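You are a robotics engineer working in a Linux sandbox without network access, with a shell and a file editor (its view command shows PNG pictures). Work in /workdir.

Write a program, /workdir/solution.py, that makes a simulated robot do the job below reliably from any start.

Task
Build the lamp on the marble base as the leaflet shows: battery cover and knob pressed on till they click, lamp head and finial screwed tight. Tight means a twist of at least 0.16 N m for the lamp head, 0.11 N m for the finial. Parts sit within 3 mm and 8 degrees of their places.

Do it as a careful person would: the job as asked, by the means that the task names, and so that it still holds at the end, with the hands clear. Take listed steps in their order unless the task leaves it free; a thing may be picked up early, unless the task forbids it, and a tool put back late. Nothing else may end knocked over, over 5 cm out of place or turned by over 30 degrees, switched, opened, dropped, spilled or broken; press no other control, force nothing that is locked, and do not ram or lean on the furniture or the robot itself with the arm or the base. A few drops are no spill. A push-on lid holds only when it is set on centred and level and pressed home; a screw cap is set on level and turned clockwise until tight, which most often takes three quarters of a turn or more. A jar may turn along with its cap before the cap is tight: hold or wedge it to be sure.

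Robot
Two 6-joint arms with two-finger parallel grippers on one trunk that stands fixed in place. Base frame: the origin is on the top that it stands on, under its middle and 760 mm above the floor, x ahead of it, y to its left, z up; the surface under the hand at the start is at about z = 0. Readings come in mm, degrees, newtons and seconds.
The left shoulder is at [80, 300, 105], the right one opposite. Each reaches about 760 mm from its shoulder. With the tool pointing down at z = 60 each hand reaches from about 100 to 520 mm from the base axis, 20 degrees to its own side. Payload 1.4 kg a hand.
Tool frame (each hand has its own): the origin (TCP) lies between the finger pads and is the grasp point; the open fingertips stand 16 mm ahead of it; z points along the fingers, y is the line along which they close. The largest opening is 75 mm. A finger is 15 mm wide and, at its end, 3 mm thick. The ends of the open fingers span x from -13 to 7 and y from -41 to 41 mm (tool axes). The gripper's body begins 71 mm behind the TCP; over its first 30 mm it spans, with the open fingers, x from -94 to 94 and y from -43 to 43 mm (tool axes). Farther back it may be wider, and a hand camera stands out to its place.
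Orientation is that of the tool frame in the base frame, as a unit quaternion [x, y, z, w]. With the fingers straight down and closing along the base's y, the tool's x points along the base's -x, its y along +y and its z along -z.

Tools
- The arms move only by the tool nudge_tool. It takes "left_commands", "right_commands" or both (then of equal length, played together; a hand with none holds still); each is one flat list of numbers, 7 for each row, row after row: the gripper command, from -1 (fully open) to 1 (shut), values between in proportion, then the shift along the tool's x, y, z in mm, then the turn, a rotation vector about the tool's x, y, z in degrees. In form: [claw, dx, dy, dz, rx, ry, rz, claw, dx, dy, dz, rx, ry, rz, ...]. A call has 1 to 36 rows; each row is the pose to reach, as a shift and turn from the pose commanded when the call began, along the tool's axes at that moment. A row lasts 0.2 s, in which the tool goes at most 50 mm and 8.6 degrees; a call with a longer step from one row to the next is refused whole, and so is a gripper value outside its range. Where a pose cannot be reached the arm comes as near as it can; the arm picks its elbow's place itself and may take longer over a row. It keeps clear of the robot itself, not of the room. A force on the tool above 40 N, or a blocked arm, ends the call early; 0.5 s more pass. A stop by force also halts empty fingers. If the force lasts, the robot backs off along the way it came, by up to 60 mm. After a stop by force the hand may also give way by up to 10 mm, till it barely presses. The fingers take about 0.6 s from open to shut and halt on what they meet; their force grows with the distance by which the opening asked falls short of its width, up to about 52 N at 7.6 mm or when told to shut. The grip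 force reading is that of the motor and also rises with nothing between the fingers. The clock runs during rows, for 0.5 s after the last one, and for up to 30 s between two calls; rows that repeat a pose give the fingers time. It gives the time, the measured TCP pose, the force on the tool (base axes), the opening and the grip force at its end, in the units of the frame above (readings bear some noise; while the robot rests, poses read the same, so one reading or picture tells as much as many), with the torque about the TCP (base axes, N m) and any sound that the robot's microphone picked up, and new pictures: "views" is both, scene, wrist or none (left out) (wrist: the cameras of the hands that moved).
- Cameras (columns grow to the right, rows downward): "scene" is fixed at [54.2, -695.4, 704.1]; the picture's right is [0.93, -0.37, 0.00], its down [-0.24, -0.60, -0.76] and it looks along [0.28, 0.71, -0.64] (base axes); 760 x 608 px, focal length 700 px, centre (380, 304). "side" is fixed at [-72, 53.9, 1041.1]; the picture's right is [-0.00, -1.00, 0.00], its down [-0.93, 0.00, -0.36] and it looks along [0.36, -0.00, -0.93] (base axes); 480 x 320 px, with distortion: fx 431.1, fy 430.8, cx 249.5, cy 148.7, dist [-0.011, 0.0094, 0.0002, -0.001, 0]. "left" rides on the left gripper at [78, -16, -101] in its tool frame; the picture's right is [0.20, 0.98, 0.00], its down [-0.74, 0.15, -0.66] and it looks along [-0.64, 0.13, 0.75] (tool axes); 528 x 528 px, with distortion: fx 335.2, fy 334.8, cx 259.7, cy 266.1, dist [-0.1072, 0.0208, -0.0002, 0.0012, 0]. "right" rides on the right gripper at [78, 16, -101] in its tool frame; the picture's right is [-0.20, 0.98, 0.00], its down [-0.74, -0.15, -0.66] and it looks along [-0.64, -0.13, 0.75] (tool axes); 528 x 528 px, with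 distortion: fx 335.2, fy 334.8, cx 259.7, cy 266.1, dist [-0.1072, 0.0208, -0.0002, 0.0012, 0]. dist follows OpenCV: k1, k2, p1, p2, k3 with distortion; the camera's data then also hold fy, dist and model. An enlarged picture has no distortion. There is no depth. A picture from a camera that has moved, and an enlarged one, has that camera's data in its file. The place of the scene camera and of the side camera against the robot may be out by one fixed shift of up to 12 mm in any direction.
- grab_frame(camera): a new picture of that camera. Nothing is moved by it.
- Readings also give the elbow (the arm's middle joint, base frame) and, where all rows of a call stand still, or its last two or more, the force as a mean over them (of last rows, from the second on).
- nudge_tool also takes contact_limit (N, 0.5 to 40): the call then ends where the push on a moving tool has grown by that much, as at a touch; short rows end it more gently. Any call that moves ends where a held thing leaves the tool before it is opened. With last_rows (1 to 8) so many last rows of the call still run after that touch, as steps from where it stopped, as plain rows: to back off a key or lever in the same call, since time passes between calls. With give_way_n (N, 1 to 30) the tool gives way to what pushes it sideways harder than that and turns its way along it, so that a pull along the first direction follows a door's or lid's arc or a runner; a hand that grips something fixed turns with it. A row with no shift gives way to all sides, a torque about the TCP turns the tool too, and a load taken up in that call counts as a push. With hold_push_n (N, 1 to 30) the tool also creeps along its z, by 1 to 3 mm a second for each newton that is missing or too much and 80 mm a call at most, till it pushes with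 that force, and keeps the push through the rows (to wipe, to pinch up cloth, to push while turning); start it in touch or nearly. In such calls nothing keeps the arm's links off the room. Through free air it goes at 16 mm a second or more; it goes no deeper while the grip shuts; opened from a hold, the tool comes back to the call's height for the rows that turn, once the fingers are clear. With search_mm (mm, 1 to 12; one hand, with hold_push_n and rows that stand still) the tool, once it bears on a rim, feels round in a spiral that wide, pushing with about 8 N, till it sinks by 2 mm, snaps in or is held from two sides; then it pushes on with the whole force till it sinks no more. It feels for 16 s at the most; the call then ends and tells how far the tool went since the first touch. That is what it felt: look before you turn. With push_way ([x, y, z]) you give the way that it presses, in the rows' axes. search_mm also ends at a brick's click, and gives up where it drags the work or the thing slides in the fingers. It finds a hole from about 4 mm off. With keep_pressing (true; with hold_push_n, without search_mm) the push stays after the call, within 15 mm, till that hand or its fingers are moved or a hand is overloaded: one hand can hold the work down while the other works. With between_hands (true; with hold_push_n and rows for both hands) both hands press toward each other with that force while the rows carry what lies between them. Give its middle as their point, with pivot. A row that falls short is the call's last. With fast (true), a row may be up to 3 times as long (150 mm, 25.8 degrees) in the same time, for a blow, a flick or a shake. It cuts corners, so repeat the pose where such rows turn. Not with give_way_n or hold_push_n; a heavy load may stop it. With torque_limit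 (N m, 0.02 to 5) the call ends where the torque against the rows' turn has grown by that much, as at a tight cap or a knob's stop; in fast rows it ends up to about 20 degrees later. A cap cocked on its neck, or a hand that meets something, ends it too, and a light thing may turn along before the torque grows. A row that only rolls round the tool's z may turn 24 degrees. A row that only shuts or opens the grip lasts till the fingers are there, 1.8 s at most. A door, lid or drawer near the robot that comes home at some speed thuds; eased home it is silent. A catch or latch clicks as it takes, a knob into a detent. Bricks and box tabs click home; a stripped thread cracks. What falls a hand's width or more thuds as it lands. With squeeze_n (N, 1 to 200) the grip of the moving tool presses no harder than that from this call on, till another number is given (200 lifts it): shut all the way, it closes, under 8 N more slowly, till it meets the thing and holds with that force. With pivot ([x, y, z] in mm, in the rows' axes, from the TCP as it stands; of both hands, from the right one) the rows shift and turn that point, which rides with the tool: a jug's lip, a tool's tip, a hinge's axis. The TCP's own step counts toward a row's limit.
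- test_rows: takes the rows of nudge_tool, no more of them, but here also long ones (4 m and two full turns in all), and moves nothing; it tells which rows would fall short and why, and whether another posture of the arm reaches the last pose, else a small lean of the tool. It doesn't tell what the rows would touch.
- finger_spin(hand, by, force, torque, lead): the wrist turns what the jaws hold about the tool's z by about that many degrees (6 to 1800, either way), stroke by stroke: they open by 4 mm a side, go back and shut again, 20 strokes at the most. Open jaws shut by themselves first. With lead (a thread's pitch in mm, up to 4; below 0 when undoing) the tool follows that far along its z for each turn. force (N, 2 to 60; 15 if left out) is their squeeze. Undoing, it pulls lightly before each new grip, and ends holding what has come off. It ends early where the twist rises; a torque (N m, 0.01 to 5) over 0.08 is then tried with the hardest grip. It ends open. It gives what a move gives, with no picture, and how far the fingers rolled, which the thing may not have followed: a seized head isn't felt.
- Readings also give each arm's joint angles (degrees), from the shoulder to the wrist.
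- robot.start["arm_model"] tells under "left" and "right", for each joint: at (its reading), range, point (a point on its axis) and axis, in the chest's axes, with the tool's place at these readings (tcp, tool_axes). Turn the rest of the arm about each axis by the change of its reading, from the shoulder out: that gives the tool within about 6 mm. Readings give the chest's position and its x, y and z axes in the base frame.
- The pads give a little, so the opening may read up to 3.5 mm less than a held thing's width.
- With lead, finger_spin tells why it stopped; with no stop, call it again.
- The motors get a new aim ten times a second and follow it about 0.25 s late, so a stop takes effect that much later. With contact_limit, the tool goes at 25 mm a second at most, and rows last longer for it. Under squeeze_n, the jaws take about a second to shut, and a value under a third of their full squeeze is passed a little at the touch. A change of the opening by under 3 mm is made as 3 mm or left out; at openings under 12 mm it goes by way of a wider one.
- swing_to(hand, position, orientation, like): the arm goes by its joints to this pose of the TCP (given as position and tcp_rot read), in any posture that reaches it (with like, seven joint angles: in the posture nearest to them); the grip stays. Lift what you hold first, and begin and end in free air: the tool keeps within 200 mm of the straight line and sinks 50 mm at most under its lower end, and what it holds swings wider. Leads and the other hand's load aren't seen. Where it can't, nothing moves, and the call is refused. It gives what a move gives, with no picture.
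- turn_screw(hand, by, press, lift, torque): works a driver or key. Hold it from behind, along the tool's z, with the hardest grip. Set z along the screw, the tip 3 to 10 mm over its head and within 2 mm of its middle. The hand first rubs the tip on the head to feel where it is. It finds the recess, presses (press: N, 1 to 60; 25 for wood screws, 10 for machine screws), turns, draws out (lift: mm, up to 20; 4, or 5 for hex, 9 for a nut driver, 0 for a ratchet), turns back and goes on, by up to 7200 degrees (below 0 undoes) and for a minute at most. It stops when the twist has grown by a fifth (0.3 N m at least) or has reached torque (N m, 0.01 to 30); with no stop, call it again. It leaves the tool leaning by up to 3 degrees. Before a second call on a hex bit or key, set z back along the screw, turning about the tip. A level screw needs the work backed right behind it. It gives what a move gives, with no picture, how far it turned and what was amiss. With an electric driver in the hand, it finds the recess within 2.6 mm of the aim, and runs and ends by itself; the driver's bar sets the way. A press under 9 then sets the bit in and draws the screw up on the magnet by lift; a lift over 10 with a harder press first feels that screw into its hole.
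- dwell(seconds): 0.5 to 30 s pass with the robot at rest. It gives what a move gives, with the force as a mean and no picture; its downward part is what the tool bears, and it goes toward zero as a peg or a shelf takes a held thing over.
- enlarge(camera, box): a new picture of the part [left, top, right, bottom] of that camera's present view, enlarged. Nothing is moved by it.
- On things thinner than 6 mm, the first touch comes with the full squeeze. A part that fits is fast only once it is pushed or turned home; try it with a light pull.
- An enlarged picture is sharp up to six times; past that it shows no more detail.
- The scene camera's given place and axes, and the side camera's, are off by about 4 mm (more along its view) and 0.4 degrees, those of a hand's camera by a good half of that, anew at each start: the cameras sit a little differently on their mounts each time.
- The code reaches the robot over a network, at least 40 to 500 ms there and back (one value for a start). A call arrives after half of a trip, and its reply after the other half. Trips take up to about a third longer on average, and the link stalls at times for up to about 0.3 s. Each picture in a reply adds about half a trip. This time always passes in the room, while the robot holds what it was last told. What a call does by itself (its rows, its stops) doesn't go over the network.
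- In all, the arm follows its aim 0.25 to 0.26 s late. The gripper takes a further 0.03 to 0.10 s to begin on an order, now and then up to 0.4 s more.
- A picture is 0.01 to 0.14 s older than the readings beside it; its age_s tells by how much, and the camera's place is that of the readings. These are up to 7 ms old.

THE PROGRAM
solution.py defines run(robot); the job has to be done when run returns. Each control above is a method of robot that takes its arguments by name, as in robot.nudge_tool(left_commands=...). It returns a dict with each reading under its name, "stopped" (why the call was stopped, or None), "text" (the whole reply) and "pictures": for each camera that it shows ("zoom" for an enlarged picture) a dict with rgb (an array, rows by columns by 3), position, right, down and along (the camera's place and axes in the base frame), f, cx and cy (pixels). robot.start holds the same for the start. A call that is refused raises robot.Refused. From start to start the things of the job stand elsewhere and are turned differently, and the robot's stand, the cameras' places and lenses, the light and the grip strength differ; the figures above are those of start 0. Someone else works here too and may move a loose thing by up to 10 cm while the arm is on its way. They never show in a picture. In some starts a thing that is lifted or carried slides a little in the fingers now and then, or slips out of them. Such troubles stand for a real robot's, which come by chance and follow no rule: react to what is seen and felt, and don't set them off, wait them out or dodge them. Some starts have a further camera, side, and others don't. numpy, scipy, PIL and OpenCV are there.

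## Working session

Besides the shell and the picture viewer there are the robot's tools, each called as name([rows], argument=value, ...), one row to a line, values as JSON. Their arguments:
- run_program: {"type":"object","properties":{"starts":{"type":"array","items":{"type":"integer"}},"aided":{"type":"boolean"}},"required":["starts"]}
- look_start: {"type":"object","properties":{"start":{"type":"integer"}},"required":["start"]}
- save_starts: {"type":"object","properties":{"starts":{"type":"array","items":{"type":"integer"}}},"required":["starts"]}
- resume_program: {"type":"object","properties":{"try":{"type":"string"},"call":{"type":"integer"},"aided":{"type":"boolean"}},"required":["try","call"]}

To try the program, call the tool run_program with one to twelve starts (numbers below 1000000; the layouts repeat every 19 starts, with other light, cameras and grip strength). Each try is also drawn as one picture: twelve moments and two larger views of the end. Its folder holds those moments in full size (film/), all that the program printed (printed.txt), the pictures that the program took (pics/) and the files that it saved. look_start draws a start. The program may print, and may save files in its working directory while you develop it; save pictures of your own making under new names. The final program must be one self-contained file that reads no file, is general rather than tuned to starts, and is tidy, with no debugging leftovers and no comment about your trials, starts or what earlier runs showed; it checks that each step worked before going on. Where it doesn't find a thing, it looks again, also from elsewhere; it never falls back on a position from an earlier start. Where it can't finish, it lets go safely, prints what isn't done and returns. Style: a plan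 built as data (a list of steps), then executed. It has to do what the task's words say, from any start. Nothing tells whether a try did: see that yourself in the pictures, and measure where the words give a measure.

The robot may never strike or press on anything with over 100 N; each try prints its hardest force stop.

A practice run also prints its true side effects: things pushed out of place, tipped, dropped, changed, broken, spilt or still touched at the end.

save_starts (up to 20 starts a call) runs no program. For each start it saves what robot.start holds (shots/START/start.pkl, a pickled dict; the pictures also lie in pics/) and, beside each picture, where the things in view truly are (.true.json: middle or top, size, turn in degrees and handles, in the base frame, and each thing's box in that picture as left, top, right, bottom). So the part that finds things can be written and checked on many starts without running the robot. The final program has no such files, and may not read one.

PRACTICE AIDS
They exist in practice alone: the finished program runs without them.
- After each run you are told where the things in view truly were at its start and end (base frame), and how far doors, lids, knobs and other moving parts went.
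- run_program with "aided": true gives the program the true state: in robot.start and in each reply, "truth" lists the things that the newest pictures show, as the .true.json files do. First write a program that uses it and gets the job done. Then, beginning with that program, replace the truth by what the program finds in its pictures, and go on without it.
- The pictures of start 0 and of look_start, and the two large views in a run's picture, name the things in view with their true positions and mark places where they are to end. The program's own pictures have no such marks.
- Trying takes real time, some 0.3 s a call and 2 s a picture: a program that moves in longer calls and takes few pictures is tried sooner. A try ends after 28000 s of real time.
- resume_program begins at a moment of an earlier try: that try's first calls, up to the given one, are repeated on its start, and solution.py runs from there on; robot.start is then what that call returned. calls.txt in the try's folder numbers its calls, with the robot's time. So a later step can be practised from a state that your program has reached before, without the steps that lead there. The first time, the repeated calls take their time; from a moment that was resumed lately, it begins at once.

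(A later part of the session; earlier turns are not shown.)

View /workdir/dev/m.png

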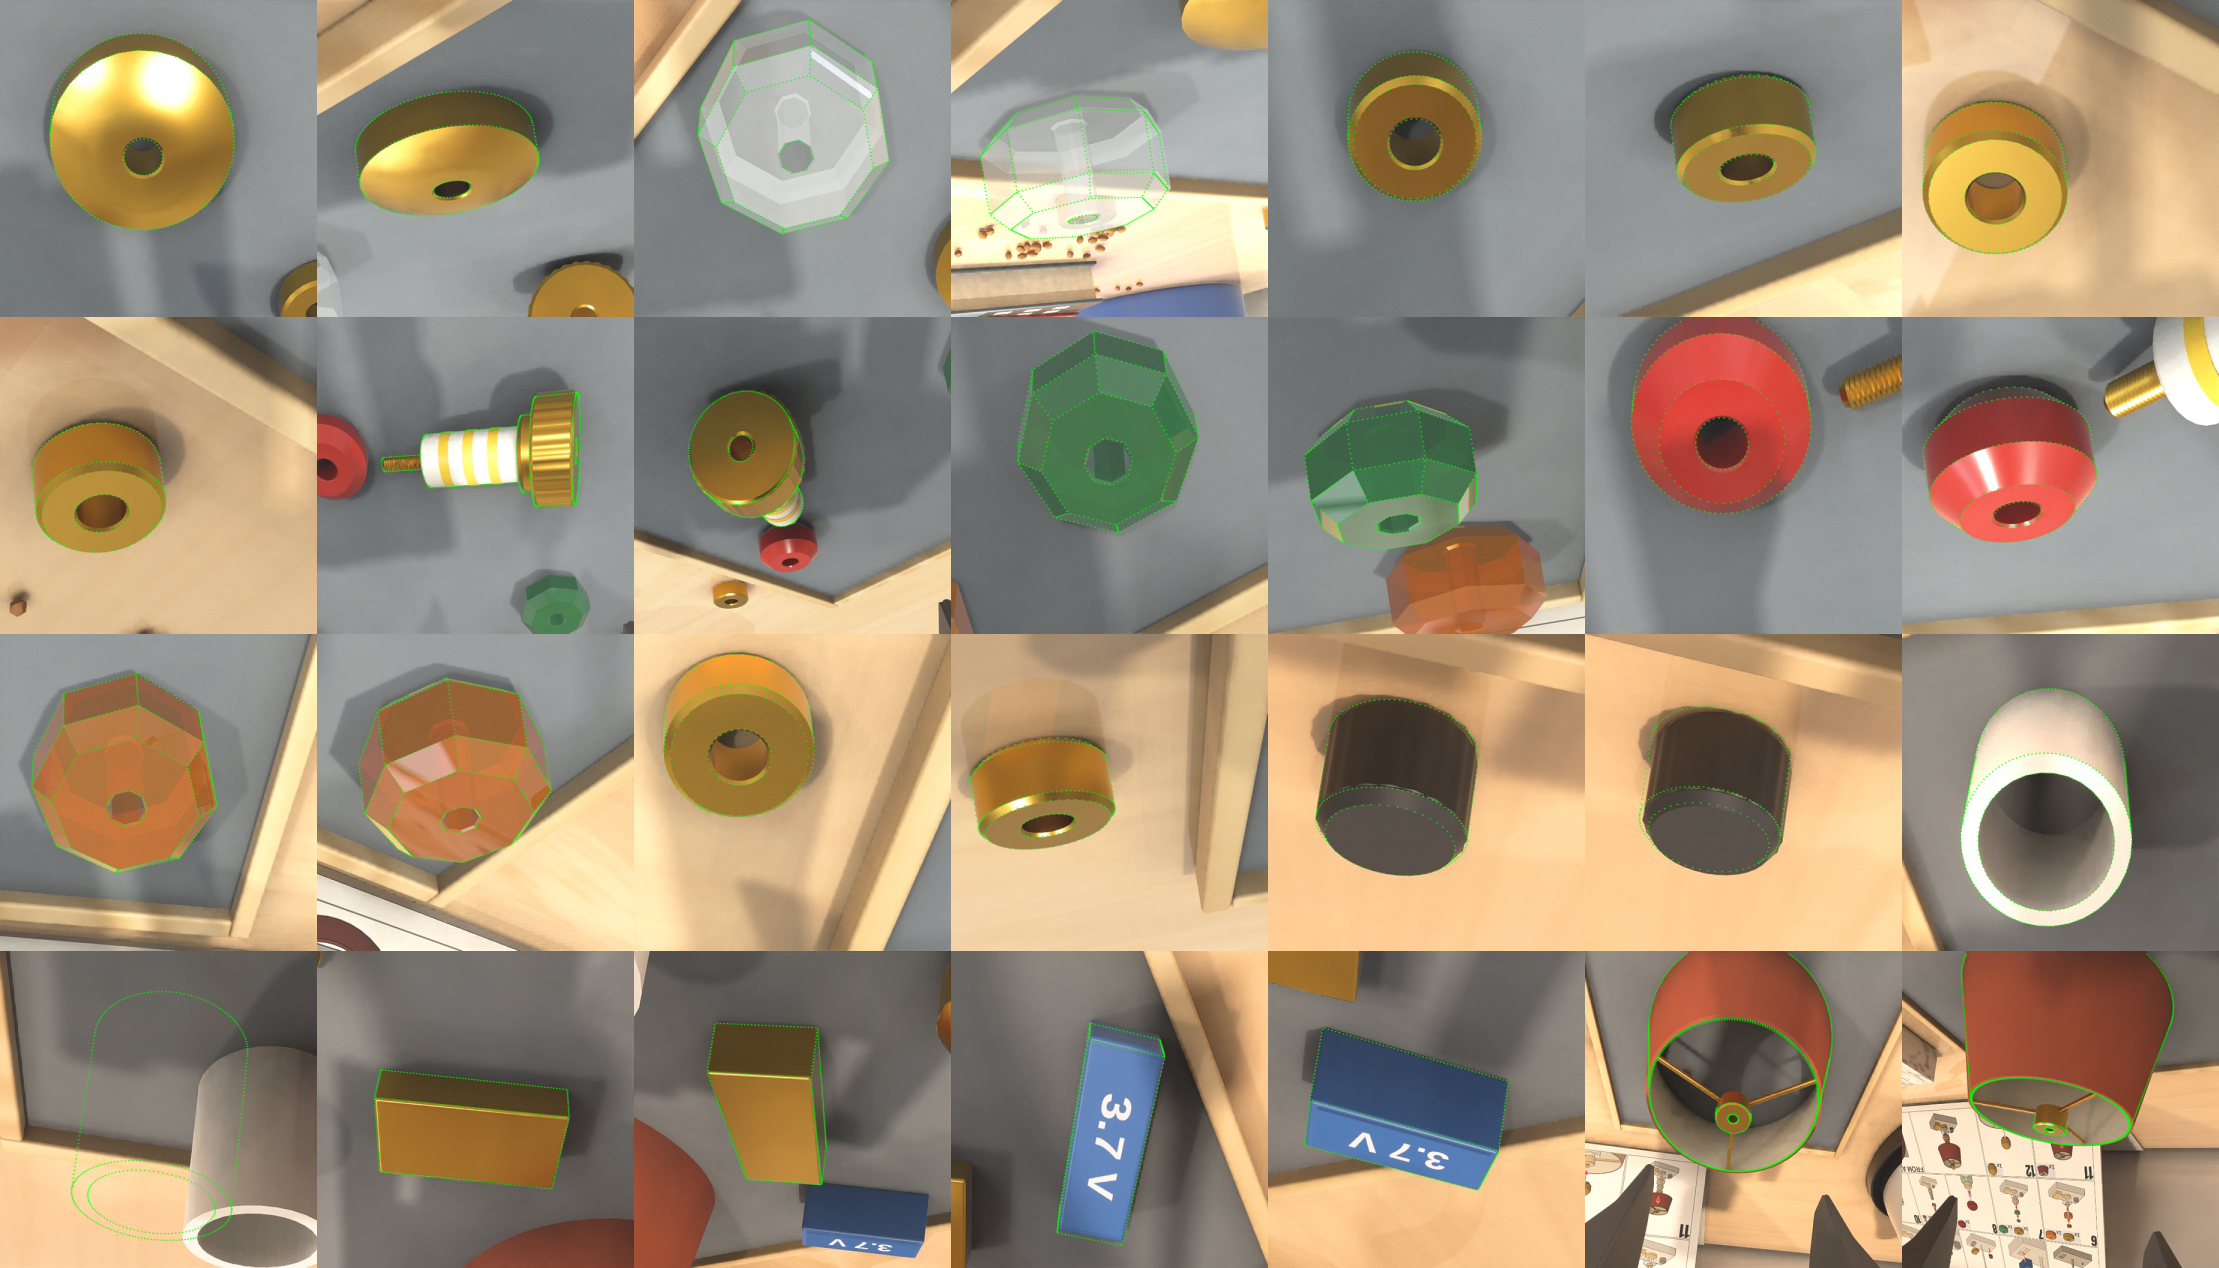

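```bash
cd /workdir && ls && ls dev dev/src && wc -l dev/src/*
```

```text
dev
pics
runs
shots
solution.py
start0
dev:
006_start0.npy
006_start0_x.npy
006_start0_x2.npy
006_start5.npy
006_start5_x.npy
006_start5_x2.npy
009_start0.new
009_start0.npy
009_start0.pkl
009_start13.new
009_start13.npy
009_start13.pkl
009_start2.new
009_start2.npy
009_start2.pkl
a.txt
all.py
b.txt
build.py
data.py
e1.py
ident.py
kin.py
lib0.py
load.py
m.png
m1.png
m2.png
m3.png
mont.py
pfit.py
pfit2.py
sfm.py
src
t1.py
t10.py
t2.py
t3.py
t4.py
t5.py
t6.py
t7.py
t8.py
t9.py

dev/src:
00_head.py
10_solids.py
20_chain.py
25_hand.py
30_view.py
35_fit.py
40_calib.py
45_arm.py
50_models.py
55_rig.py
60_survey.py
   94 dev/src/00_head.py
   95 dev/src/10_solids.py
   83 dev/src/20_chain.py
   32 dev/src/25_hand.py
   67 dev/src/30_view.py
  110 dev/src/35_fit.py
   67 dev/src/40_calib.py
  186 dev/src/45_arm.py
   23 dev/src/50_models.py
   90 dev/src/55_rig.py
  150 dev/src/60_survey.py
  997 total
```

```bash
cd /workdir/dev && cat src/00_head* src/10_solids* src/20_chain* src/25_hand*
```

```text
"""Builds the column lamp of the leaflet on its marble base.

Lengths are in mm and angles in degrees. A pose is a 4 x 4 matrix in the base frame.
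"""
import copy
import functools
import itertools
from dataclasses import dataclass

import cv2
import numpy as np
from scipy.spatial import ConvexHull
from scipy.spatial.transform import Rotation

import pickle, time  # DEV
np.set_printoptions(precision=2, suppress=True, linewidth=220)  # DEV
LOG, KEPT = [], []  # DEV
def log(*a): LOG or LOG.append(open('log.txt', 'w')); print(*a, file=LOG[0], flush=True)  # DEV
def keep(arm, picture, rig): KEPT.append(1); open('views.pkl', 'ab').write(pickle.dumps(dict(side=arm.side, picture={**picture, 'rgb': cv2.imencode('.png', picture['rgb'])[1]}, states={s: (a.q, a.slack, a.opening) for s, a in rig.arms.items()}, truth=arm.reply.get('truth'), errors=getattr(rig, 'errors', None)))); log('  picture', len(KEPT) - 1, arm.side)  # DEV
UP = np.array([0.0, 0.0, 1.0])


class Trouble(Exception):
    """Something did not work; the step that it belongs to may be tried again."""


# ---------------------------------------------------------------- geometry

def turn(vector):
    """The rotation matrix of a rotation vector."""
    return cv2.Rodrigues(np.radians(np.asarray(vector, float)))[0]


def turn_of(matrix):
    """The rotation vector of a rotation matrix or a pose."""
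    return Rotation.from_matrix(matrix[:3, :3]).as_rotvec(degrees=True)


def pose(place=(0, 0, 0), axes=np.eye(3)):
    result = np.eye(4)
    result[:3, :3], result[:3, 3] = axes, place
    return result


def standing(place, yaw=0.0):
    return pose(place, turn([0, 0, yaw]))


def inverse(frame):
    return pose(-frame[:3, :3].T @ frame[:3, 3], frame[:3, :3].T)


def apply(frame, points):
    return np.asarray(points, float) @ frame[:3, :3].T + frame[:3, 3]


def shifted(frame, shift):
    return pose(frame[:3, 3] + shift, frame[:3, :3])


def turned(frame, vector, pivot):
    rotation = turn(vector)
    return pose(pivot + rotation @ (frame[:3, 3] - pivot), rotation @ frame[:3, :3])


def between(first, second, share):
    rotation = turn(share * turn_of(second @ inverse(first)))
    return pose(first[:3, 3] + share * (second - first)[:3, 3], rotation @ first[:3, :3])


def hand_axes(heading, tilt):
    """Tool axes with a level closing line and the fingers tilted from straight down toward the heading."""
    return turn([0, 0, heading]) @ turn([0, -tilt, 0]) @ np.diag([-1.0, 1.0, -1.0])


def way(heading):
    return np.array([np.cos(np.radians(heading)), np.sin(np.radians(heading)), 0.0])


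def heading_of(vector):
    return float(np.degrees(np.arctan2(vector[1], vector[0])))


def lean_of(frame):
    """How far the frame's z leans from the vertical."""
    return float(np.degrees(np.arccos(np.clip(frame[2, 2], -1, 1))))


def wrap(angle, period=360.0):
    return (angle + period / 2) % period - period / 2


def unit(vectors):
    return vectors / np.maximum(np.linalg.norm(vectors, axis=-1, keepdims=True), 1e-9)


# ---------------------------------------------------------------- solid models

def circle(radius, z, sides=48, centre=(0, 0)):
    angles = 2 * np.pi * np.arange(sides) / sides
    return np.c_[centre[0] + radius * np.cos(angles), centre[1] + radius * np.sin(angles), np.full(sides, z)]


def lathe(profile, sides=48, centre=(0, 0)):
    """The corners of a body turned from (radius, z) pairs."""
    return np.vstack([circle(radius, z, sides, centre) for radius, z in profile])


def oblong(length, width, z, centre=(0, 0)):
    corners = [(1, 1), (-1, 1), (-1, -1), (1, -1)]
    return np.array([[centre[0] + a * length / 2, centre[1] + b * width / 2, z] for a, b in corners])


def box(length, width, bottom, top, centre=(0, 0)):
    return np.vstack([oblong(length, width, bottom, centre), oblong(length, width, top, centre)])


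class Solid:
    """Convex pieces, with sample points on their edges and on the rims of their holes."""

    def __init__(self, pieces, rims=(), spacing=1.5):
        self.corners = np.vstack(pieces)
        self.radius = np.linalg.norm(self.corners[:, :2], axis=1).max()
        self.height = self.corners[:, 2].max()
        self.size = np.linalg.norm(self.corners, axis=1).mean()
        self.faces, edges = [], []
        for corners in pieces:
            hull = ConvexHull(corners)
            self.faces.append(np.unique(hull.equations.round(5), axis=0))
            for face, neighbours in enumerate(hull.neighbors):
                for opposite, other in enumerate(neighbours):
                    normals = hull.equations[[face, other], :3]
                    if other > face and normals[0] @ normals[1] < 0.9999:
                        start, end = corners[np.delete(hull.simplices[face], opposite)]
                        forward = np.cross(*normals) @ (end - start) > 0
                        edges.append((start, end, *(normals if forward else normals[::-1])))
        for rim, normal in rims:
            for start, end, facing in zip(rim, np.roll(rim, 1, axis=0), np.broadcast_to(normal, rim.shape)):
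                edges.append((start, end, facing, np.zeros(3)))
        samples = []
        for start, end, left, right in edges:
            count = max(1, round(np.linalg.norm(end - start) / spacing))
            samples += [(start + (end - start) * (k + 0.5) / count, (end - start) / count, left, right)
                        for k in range(count)]
        self.points, self.runs, self.left, self.right = np.array(samples).transpose(1, 0, 2)
        self.sharp = (self.left * self.right).sum(1) < 0.93
        probes = np.vstack([self.corners, self.points])
        self.probes = probes[np.unique(np.rint(probes / 4), axis=0, return_index=True)[1]]
        self.middle = (self.corners.min(0) + self.corners.max(0)) / 2
        self.bound = np.linalg.norm(self.corners - self.middle, axis=1).max()

    def outline(self, eye):
        """The samples that an eye in the solid's own frame sees as edges, and the way that they run."""
        rays = eye - self.points
        left, right = (rays * self.left).sum(1) > 0, (rays * self.right).sum(1) > 0
        shown = np.flatnonzero((left != right) | (left & self.sharp))
        shown = shown[~self.hides(self.points[shown], eye, -0.2)]
        upper = np.where(left & right, self.left[:, 2] >= self.right[:, 2], left)[shown]
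        return self.points[shown], self.runs[shown] * np.where(upper, 1, -1)[:, None]

    def hides(self, points, eye, margin):
        """Whether the solid, grown by the margin, lies between each point and the eye."""
        hidden = np.zeros(len(points), bool)
        for faces in self.faces:
            start = points @ faces[:, :3].T + faces[:, 3] - margin
            rate = (eye - points) @ faces[:, :3].T + 1e-9
            crossing = -start / rate
            enters = np.where(rate < 0, crossing, 0).max(1)
            leaves = np.where(rate > 0, crossing, 1).min(1)
            hidden |= np.maximum(enters, 0) < np.minimum(leaves, 1)
        return hidden

    def distance(self, points):
        """A lower bound of each point's distance from the solid."""
        return np.min([(points @ faces[:, :3].T + faces[:, 3]).max(1) for faces in self.faces], axis=0)


def clearance(bodies, obstacles, enough=30.0):
    """The least gap, up to enough, between two lists of placed solids."""
    least = enough
    for (solid, frame), (other, place) in itertools.product(bodies, obstacles):
        if np.linalg.norm(apply(frame, solid.middle) - apply(place, other.middle)) < solid.bound + other.bound + least:
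            relative = inverse(place) @ frame
            for first, second, change in ((solid, other, relative), (other, solid, inverse(relative))):
                probes = apply(change, first.probes)
                probes = probes[np.linalg.norm(probes - second.middle, axis=1) < second.bound + max(least, 0)]
                if len(probes):
                    least = min(least, second.distance(probes).min())
    return least


# ---------------------------------------------------------------- kinematics

JOINTS = [0, 1, 3, 4, 5, 6]
USUAL_BACKLASH = np.array([0.18, 0.0, 0.0, 0.0, 0.13, 0.08])
USUAL_SAG = np.array([0.0, 0.0, 0.3, 0.15, 0.25, 0.0])
HAND_MASS_CENTRE = np.array([-50.0, 0.0, -115.0])
LEVER = 150.0


class Chain:
    """An arm's kinematics, with the errors between its readings and its true pose."""

    def __init__(self, model, chest):
        self.at = np.array(model["at"], float)[JOINTS]
        self.limits = np.array(model["range"], float)[JOINTS]
        self.points = apply(chest, np.array(model["point"])[JOINTS])
        self.axes = unit(np.array(model["axis"], float)[JOINTS]) @ chest[:3, :3].T
        self.tool = chest @ pose(model["tcp"], Rotation.from_matrix(np.array(model["tool_axes"]).T).as_matrix())
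        self.offsets = np.zeros(6)
        self.sag, self.backlash = USUAL_SAG, USUAL_BACKLASH
        self.stand = self.mount = np.eye(4)

    def frames(self, q):
        """The tool's pose, and a point and the axis of every joint."""
        rotation, shift, points, axes = np.eye(3), np.zeros(3), [], []
        for point, axis, angle in zip(self.points, self.axes, q - self.at):
            points.append(rotation @ point + shift)
            axes.append(rotation @ axis)
            rotation = rotation @ turn(axis * angle)
            shift = points[-1] - rotation @ point
        return pose(shift, rotation) @ self.tool, np.array(points), np.array(axes)

    def read_pose(self, q):
        return self.frames(q)[0]

    def jacobian(self, q, point=None):
        """The shift of a point on the tool and the tool's turn for one degree of each joint."""
        tool, points, axes = self.frames(q)
        point = tool[:3, 3] if point is None else point
        return np.vstack([np.radians(np.cross(axes, point - points)).T, axes.T])

    def error(self, q):
        """The true joint angles less the read ones: fixed offsets, and the sag under the hand's weight."""
        tool, points, axes = self.frames(q)
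        levers = np.cross(apply(tool, HAND_MASS_CENTRE) - points, -UP)
        return self.offsets + self.sag * (levers * axes).sum(1) / 100

    def true_pose(self, q, slack=0.0):
        """The tool's true pose; the slack, from -1 to 1, is where each joint stands in its backlash."""
        return self.stand @ self.read_pose(q + self.error(q) - slack * self.backlash)

    def solve(self, target, guess=None):
        """The readings at which the tool truly has the target pose, or None."""
        q = self.match(inverse(self.stand) @ target, self.guess(target) if guess is None else guess + self.offsets)
        if q is None:
            return None
        q = q - self.error(q - self.offsets)
        return q if self.room(q) > 0 else None

    def match(self, target, guess):
        q = np.array(guess, float)
        weights = np.r_[1, 1, 1, np.full(3, np.radians(LEVER))]
        for _ in range(25):
            tool = self.read_pose(q)
            miss = weights * np.r_[(target - tool)[:3, 3], turn_of(target @ inverse(tool))]
            if np.linalg.norm(miss) < 0.02:
                return q
            slope = weights[:, None] * self.jacobian(q)
            step = np.linalg.solve(slope.T @ slope + 1e-3 * np.eye(6), slope.T @ miss)
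            q += step * min(1, 35 / np.abs(step).max())
        return None

    def room(self, q):
        """How far the joints are from their ends, less what leading them against friction takes."""
        return np.minimum(q - self.limits[:, 0], self.limits[:, 1] - q).min() - 2.5

    def guess(self, target):
        """A plain posture that faces the target."""
        bearing = heading_of(apply(target, [-45, 0, -165]) - self.points[0])
        roll = wrap(heading_of(target[:3, 1]) - 90 - bearing)
        return np.array([bearing * np.sign(self.axes[0, 2]), 20, 90, 45, 90, roll * np.sign(self.axes[5] @ -self.tool[:3, 2])])


# ---------------------------------------------------------------- the hand's shape

FINGER_OUTLINE = [(6.5, 16, 3), (-5, 16, 3), (-52, -32, 19), (-60, -58, 27), (6.5, -58, 27)]
FINGER_HEEL = [(-50, -32, 19), (-94, -46, 24), (-94, -71, 27), (6.5, -71, 27), (6.5, -50, 25)]
FINGERS = {
    sign: Solid([np.array([[x, sign * y, z] for x, z, thick in outline for y in (0, thick)])
                 for outline in (FINGER_OUTLINE, FINGER_HEEL)], spacing=5)
    for sign in (1, -1)}
PALM = Solid([box(101, 82, -88, -64, (-43.5, 0)), lathe([(29, -195), (29, -88)], 12, (-45, 0)),
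              box(60, 60, -205, -133, (-113, 0))], spacing=10)
CAMERA = Solid([box(40, 64, -130, -90, (88, 0)), box(90, 40, -135, -105, (28, 0))], spacing=10)


@dataclass
class ArmState:
    """What an arm read at one moment."""
    chain: Chain
    q: np.ndarray
    slack: np.ndarray
    opening: float

    def tool(self):
        return self.chain.true_pose(self.q, self.slack)

    def bodies(self):
        return hand_bodies(self.tool(), self.opening)


def hand_bodies(tool, opening):
    return [(PALM, tool)] + [(FINGERS[sign], tool @ pose([0, sign * opening / 2, 0])) for sign in FINGERS]
```

```bash
cd /workdir/dev && cat src/30_view* src/35_fit* src/40_calib*
```

```text
# ---------------------------------------------------------------- pictures

TONES = np.array([[0.2, 0.7, 0.4], [0.2, 0.0, -0.8], [0.2, -0.7, 0.4]], np.float32)


class View:
    """A hand camera's picture without distortion, with the state of the arms when it was taken."""

    def __init__(self, picture, state, states):
        self.state, self.states = state, states
        self.focal = np.array([picture["f"], picture.get("fy", picture["f"])], float)
        self.centre = np.array([picture["cx"], picture["cy"]]) - 0.5
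        self.rgb = np.ascontiguousarray(picture["rgb"])
        if picture.get("dist") is not None:
            lens = np.array([[self.focal[0], 0, self.centre[0]], [0, self.focal[1], self.centre[1]], [0, 0, 1]])
            maps = cv2.initUndistortRectifyMap(lens, np.array(picture["dist"]), None, lens,
                                               self.rgb.shape[1::-1], cv2.CV_32FC1)
            self.rgb = cv2.remap(self.rgb, *maps, cv2.INTER_CUBIC, borderMode=cv2.BORDER_REPLICATE)
        axes = Rotation.from_matrix(np.c_[picture["right"], picture["down"], picture["along"]]).as_matrix()
        self.on_tool = inverse(state.chain.read_pose(state.q)) @ pose(picture["position"], axes)
        self.blur = self.gradients = None
        self.place()

    def place(self):
        """Sets the camera's pose from the arm's present calibration."""
        self.pose = self.state.tool() @ self.state.chain.mount @ self.on_tool

    @property
    def eye(self):
        return self.pose[:3, 3]

    def project(self, points):
        local = (points - self.eye) @ self.pose[:3, :3]
        return self.centre + self.focal * local[..., :2] / np.maximum(local[..., 2:], 1.0)

    def rays(self, pixels):
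        plane = (pixels - self.centre) / self.focal
        return unit(np.concatenate([plane, np.ones_like(plane[..., :1])], axis=-1)) @ self.pose[:3, :3].T

    def inside(self, pixels, border=3):
        return ((pixels > border) & (pixels < np.array(self.rgb.shape[1::-1]) - 1 - border)).all(-1)

    def sees(self, points, others=(), margin=1.0, own=None):
        """Whether each point is in the picture and not behind a hand or one of the placed solids."""
        seen = self.inside(self.project(points)) & ((points - self.eye) @ self.pose[:3, 2] > 20)
        for solid, frame in [body for state in self.states for body in state.bodies()] + list(others):
            if solid is not own:
                back = inverse(frame)
                seen[seen] = ~solid.hides(apply(back, points[seen]), apply(back, self.eye), margin)
        return seen

    def slopes(self, blur):
        """The gradients of the three tones at that blur, scaled so that a step reads its height."""
        blur = 0.8 * 1.4 ** max(0, round(np.log(blur / 0.8) / np.log(1.4)))
        if blur != self.blur:
            smooth = cv2.GaussianBlur(np.log(self.rgb.astype(np.float32) + 25) @ TONES, (0, 0), blur)
            scale = 1.25 * np.hypot(blur, 0.8)
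            self.gradients = [cv2.Sobel(smooth, -1, *order, ksize=1, scale=scale) for order in ((1, 0), (0, 1))]
            self.blur = blur
        return self.gradients


def sample(image, pixels):
    """The image's values at a table of pixel positions."""
    return cv2.remap(image, pixels.astype(np.float32), None, cv2.INTER_LINEAR, borderMode=cv2.BORDER_REPLICATE)


# ---------------------------------------------------------------- fitting

FAINT_EDGE, CLEAR_EDGE, RUN = 0.012, 0.04, 6.0


def refine(misses, spreads, scales, values=None, worth=1.0):
    """The values that make the misses small. Their spreads hold them near zero; misses over a scale count less."""
    spreads = np.asarray(spreads, float)
    values = np.zeros(len(spreads)) if values is None else values
    for scale in scales:
        now = misses(values)
        slope = np.array([misses(values + step) - now for step in np.diag(spreads) * 1e-4]).T * 1e4
        weights = worth / (scale ** 2 + now ** 2)
        firmness = slope.T @ (weights[:, None] * slope) + np.eye(len(spreads))
        values = values - spreads * np.linalg.solve(firmness, slope.T @ (weights * now) + values / spreads)
    misses(values)
    return values


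class Outline:
    """The edges that a placed solid should show in a view, and what the picture has beside them."""

    def __init__(self, view, solid, frame, others=(), chosen=None):
        points, runs = solid.outline(apply(inverse(frame), view.eye))
        kept = view.sees(apply(frame, points), others, own=solid)
        if chosen is not None:
            kept &= chosen(points)
        self.view, self.frame, self.points = view, frame, points[kept]
        self.pixels = view.project(apply(frame, self.points))
        runs = view.project(apply(frame, self.points + runs[kept])) - self.pixels
        self.normals = unit(runs)[:, ::-1] * [1, -1]
        self.pixel_size = np.linalg.norm(apply(frame, self.points) - view.eye, axis=1) / view.focal[0]
        self.lengths = np.linalg.norm(runs, axis=1) * self.pixel_size
        self.steps = self.heights = self.clarity = self.found = self.strength = None

    def __len__(self):
        return len(self.points)

    def scan(self, reach, blur):
        """Measures how clear an edge there is at each distance, up to so many mm, beside the expected ones."""
        size = np.median(self.pixel_size)
        blur = max(blur / size, 0.8)
        count = int(np.ceil(max(reach / size, 2.0) / (0.6 * blur)))
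        self.steps = np.arange(-count, count + 1) * 0.6 * blur
        trails = self.pixels[:, None] + self.steps[:, None] * self.normals[:, None]
        across, down = (sample(image, trails) for image in self.view.slopes(blur))
        through = across * self.normals[:, None, :1] + down * self.normals[:, None, 1:]
        apart = (self.pixels[:, None] - self.pixels) * size
        sideways = (apart * self.normals).sum(2)
        near = np.exp(-(apart ** 2).sum(2) / RUN ** 2 - sideways ** 2 + 10 * (self.normals @ self.normals.T - 1))
        near = near * self.lengths + 1e-9
        near /= near.sum(1, keepdims=True)
        self.heights = np.linalg.norm(np.tensordot(near, through, 1), axis=2)
        clutter = near @ (across ** 2 + down ** 2).sum(2)
        self.clarity = self.heights ** 3 / (clutter + FAINT_EDGE ** 2) / (self.heights + CLEAR_EDGE)
        return self

    def seek(self, reach):
        """Takes the best edge near each expected one."""
        self.scan(reach, reach / 5)
        before, here, after = self.heights[:, :-2], self.heights[:, 1:-1], self.heights[:, 2:]
        clarity = self.clarity[:, 1:-1] * (here >= before) * (here > after)
        best = np.arange(len(self)), (clarity * np.exp(-(self.steps[1:-1] / self.steps[-1]) ** 2)).argmax(1)
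        part = (before - after)[best] / np.minimum(2 * (before - 2 * here + after)[best], -1e-9)
        self.found = self.steps[1:-1][best[1]] + np.clip(part, -0.5, 0.5) * (self.steps[1] - self.steps[0])
        self.strength = clarity[best] * self.lengths
        return self

    def offsets(self, frame):
        return ((self.view.project(apply(frame, self.points)) - self.pixels) * self.normals).sum(1)

    def misses(self, frame):
        """How far, in mm, the solid's edges lie from those found."""
        return (self.offsets(frame) - self.found) * self.pixel_size

    def votes(self, changes):
        """The length of clear edge that agrees with each of these changes of the pose."""
        slope = np.array([self.offsets(moved(self.frame, step)) for step in np.eye(6)])
        places = np.rint((changes @ slope - self.steps[0]) / (self.steps[1] - self.steps[0])).astype(int)
        clarity = np.pad(self.clarity, ((0, 0), (1, 1)))
        return clarity[np.arange(len(self)), np.clip(places + 1, 0, len(self.steps) + 1)] @ self.lengths


def outlines(views, solid, frame, others=(), chosen=None):
    found = [Outline(view, solid, frame, others, chosen) for view in views]
    return [outline for outline in found if len(outline) > 5]


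def moved(frame, values):
    """The pose, shifted by the first three values and turned by the last three about its own origin."""
    return pose(frame[:3, 3] + values[:3], turn(values[3:]) @ frame[:3, :3])


def search(views, solid, frame, spans, grain, others=()):
    """The pose within the spans, on a grid as fine as the grain, that the pictures agree with best."""
    levers = np.r_[1, 1, 1, np.full(3, np.radians(solid.size))]
    counts = np.ceil(np.array(spans) * levers / grain).astype(int)
    changes = np.array(list(itertools.product(*[range(-n, n + 1) for n in counts]))) * grain / levers
    reach = np.linalg.norm(counts) * grain
    votes = sum(edges.scan(reach, grain).votes(changes) for edges in outlines(views, solid, frame, others))
    return moved(frame, changes[np.argmax(votes)])


def support(views, solid, frame, grain, others=()):
    """The share of the solid's outline that the pictures show as clear edges."""
    shown = outlines(views, solid, frame, others)
    agreeing = sum(edges.scan(grain, grain).votes(np.zeros((1, 6)))[0] for edges in shown)
    return agreeing / (sum(edges.lengths.sum() for edges in shown) + 10)


# ---------------------------------------------------------------- calibration

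ERROR_SPREADS = np.r_[np.full(6, 1.8), np.full(3, 2.5), np.full(3, 0.25), np.full(3, 4.0), 0.3, 0.3, 0.1,
                      np.full(3, 0.12), np.full(3, 0.04)]


def set_errors(chains, views, values):
    """Gives each chain its joint offsets, camera mount, stand, sag and backlash."""
    for chain, own in zip(chains, values.reshape(len(chains), -1)):
        foot = pose(chain.points[0])
        chain.offsets = own[:6]
        chain.mount = moved(np.eye(4), own[6:12])
        chain.stand = moved(foot, own[12:18]) @ inverse(foot)
        chain.sag = USUAL_SAG + np.r_[0, 0, own[18:21], 0]
        chain.backlash = USUAL_BACKLASH + np.r_[own[21], 0, 0, 0, own[22:24]]
    for view in views:
        view.place()


def track_features(views):
    """Rows of (view, track, column, row) for the features that several views share."""
    finder, matcher, found = cv2.SIFT_create(contrastThreshold=0.02), cv2.BFMatcher(), []
    for view in views:
        keys, marks = finder.detectAndCompute(cv2.cvtColor(view.rgb, cv2.COLOR_RGB2GRAY), None)
        pixels = np.array([key.pt for key in keys]).reshape(-1, 2) - 0.25
        free = view.sees(view.eye + 500 * view.rays(pixels), margin=5)
        found.append((pixels[free], marks[free]))
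    leader = {}

    def lead(feature):
        while leader.setdefault(feature, feature) != feature:
            feature = leader[feature]
        return feature

    for a, b in itertools.combinations(range(len(views)), 2):
        if min(len(found[a][0]), len(found[b][0])) < 15:
            continue
        pairs = np.array([(best.queryIdx, best.trainIdx) for best, second in
                          matcher.knnMatch(found[a][1], found[b][1], k=2) if best.distance < 0.72 * second.distance])
        if len(pairs) < 15:
            continue
        planes = [(found[k][0][pairs[:, side]] - views[k].centre) / views[k].focal for side, k in enumerate((a, b))]
        agree = cv2.findEssentialMat(*planes, np.eye(3), cv2.RANSAC, 0.999, 0.002)[1]
        if agree is not None and agree.sum() >= 12:
            for first, second in pairs[agree[:, 0] > 0]:
                leader[lead((a, first))] = lead((b, second))
    groups = {}
    for feature in list(leader):
        groups.setdefault(lead(feature), []).append(feature)
    tracks = [group for group in groups.values() if len(group) >= 3 and len({v for v, _ in group}) == len(group)]
    return np.array([(v, number, *found[v][0][k]) for number, group in enumerate(tracks) for v, k in group])


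def ray_misses(views, rows):
    """By how many pixels each feature's ray misses the point where the rays of its track meet, and that point."""
    view, track = rows[:, 0].astype(int), np.unique(rows[:, 1], return_inverse=True)[1]
    eyes, rays = np.array([v.eye for v in views])[view], np.zeros((len(rows), 3))
    for number, v in enumerate(views):
        rays[view == number] = v.rays(rows[view == number, 2:])
    across = np.eye(3) - rays[:, :, None] * rays[:, None, :]
    matrix, vector = np.tile(1e-6 * np.eye(3), (track.max() + 1, 1, 1)), np.zeros((track.max() + 1, 3, 1))
    np.add.at(matrix, track, across)
    np.add.at(vector, track, across @ eyes[:, :, None])
    points = np.linalg.solve(matrix, vector)[track, :, 0]
    return (unit(points - eyes) - rays) * views[0].focal[0], points
```

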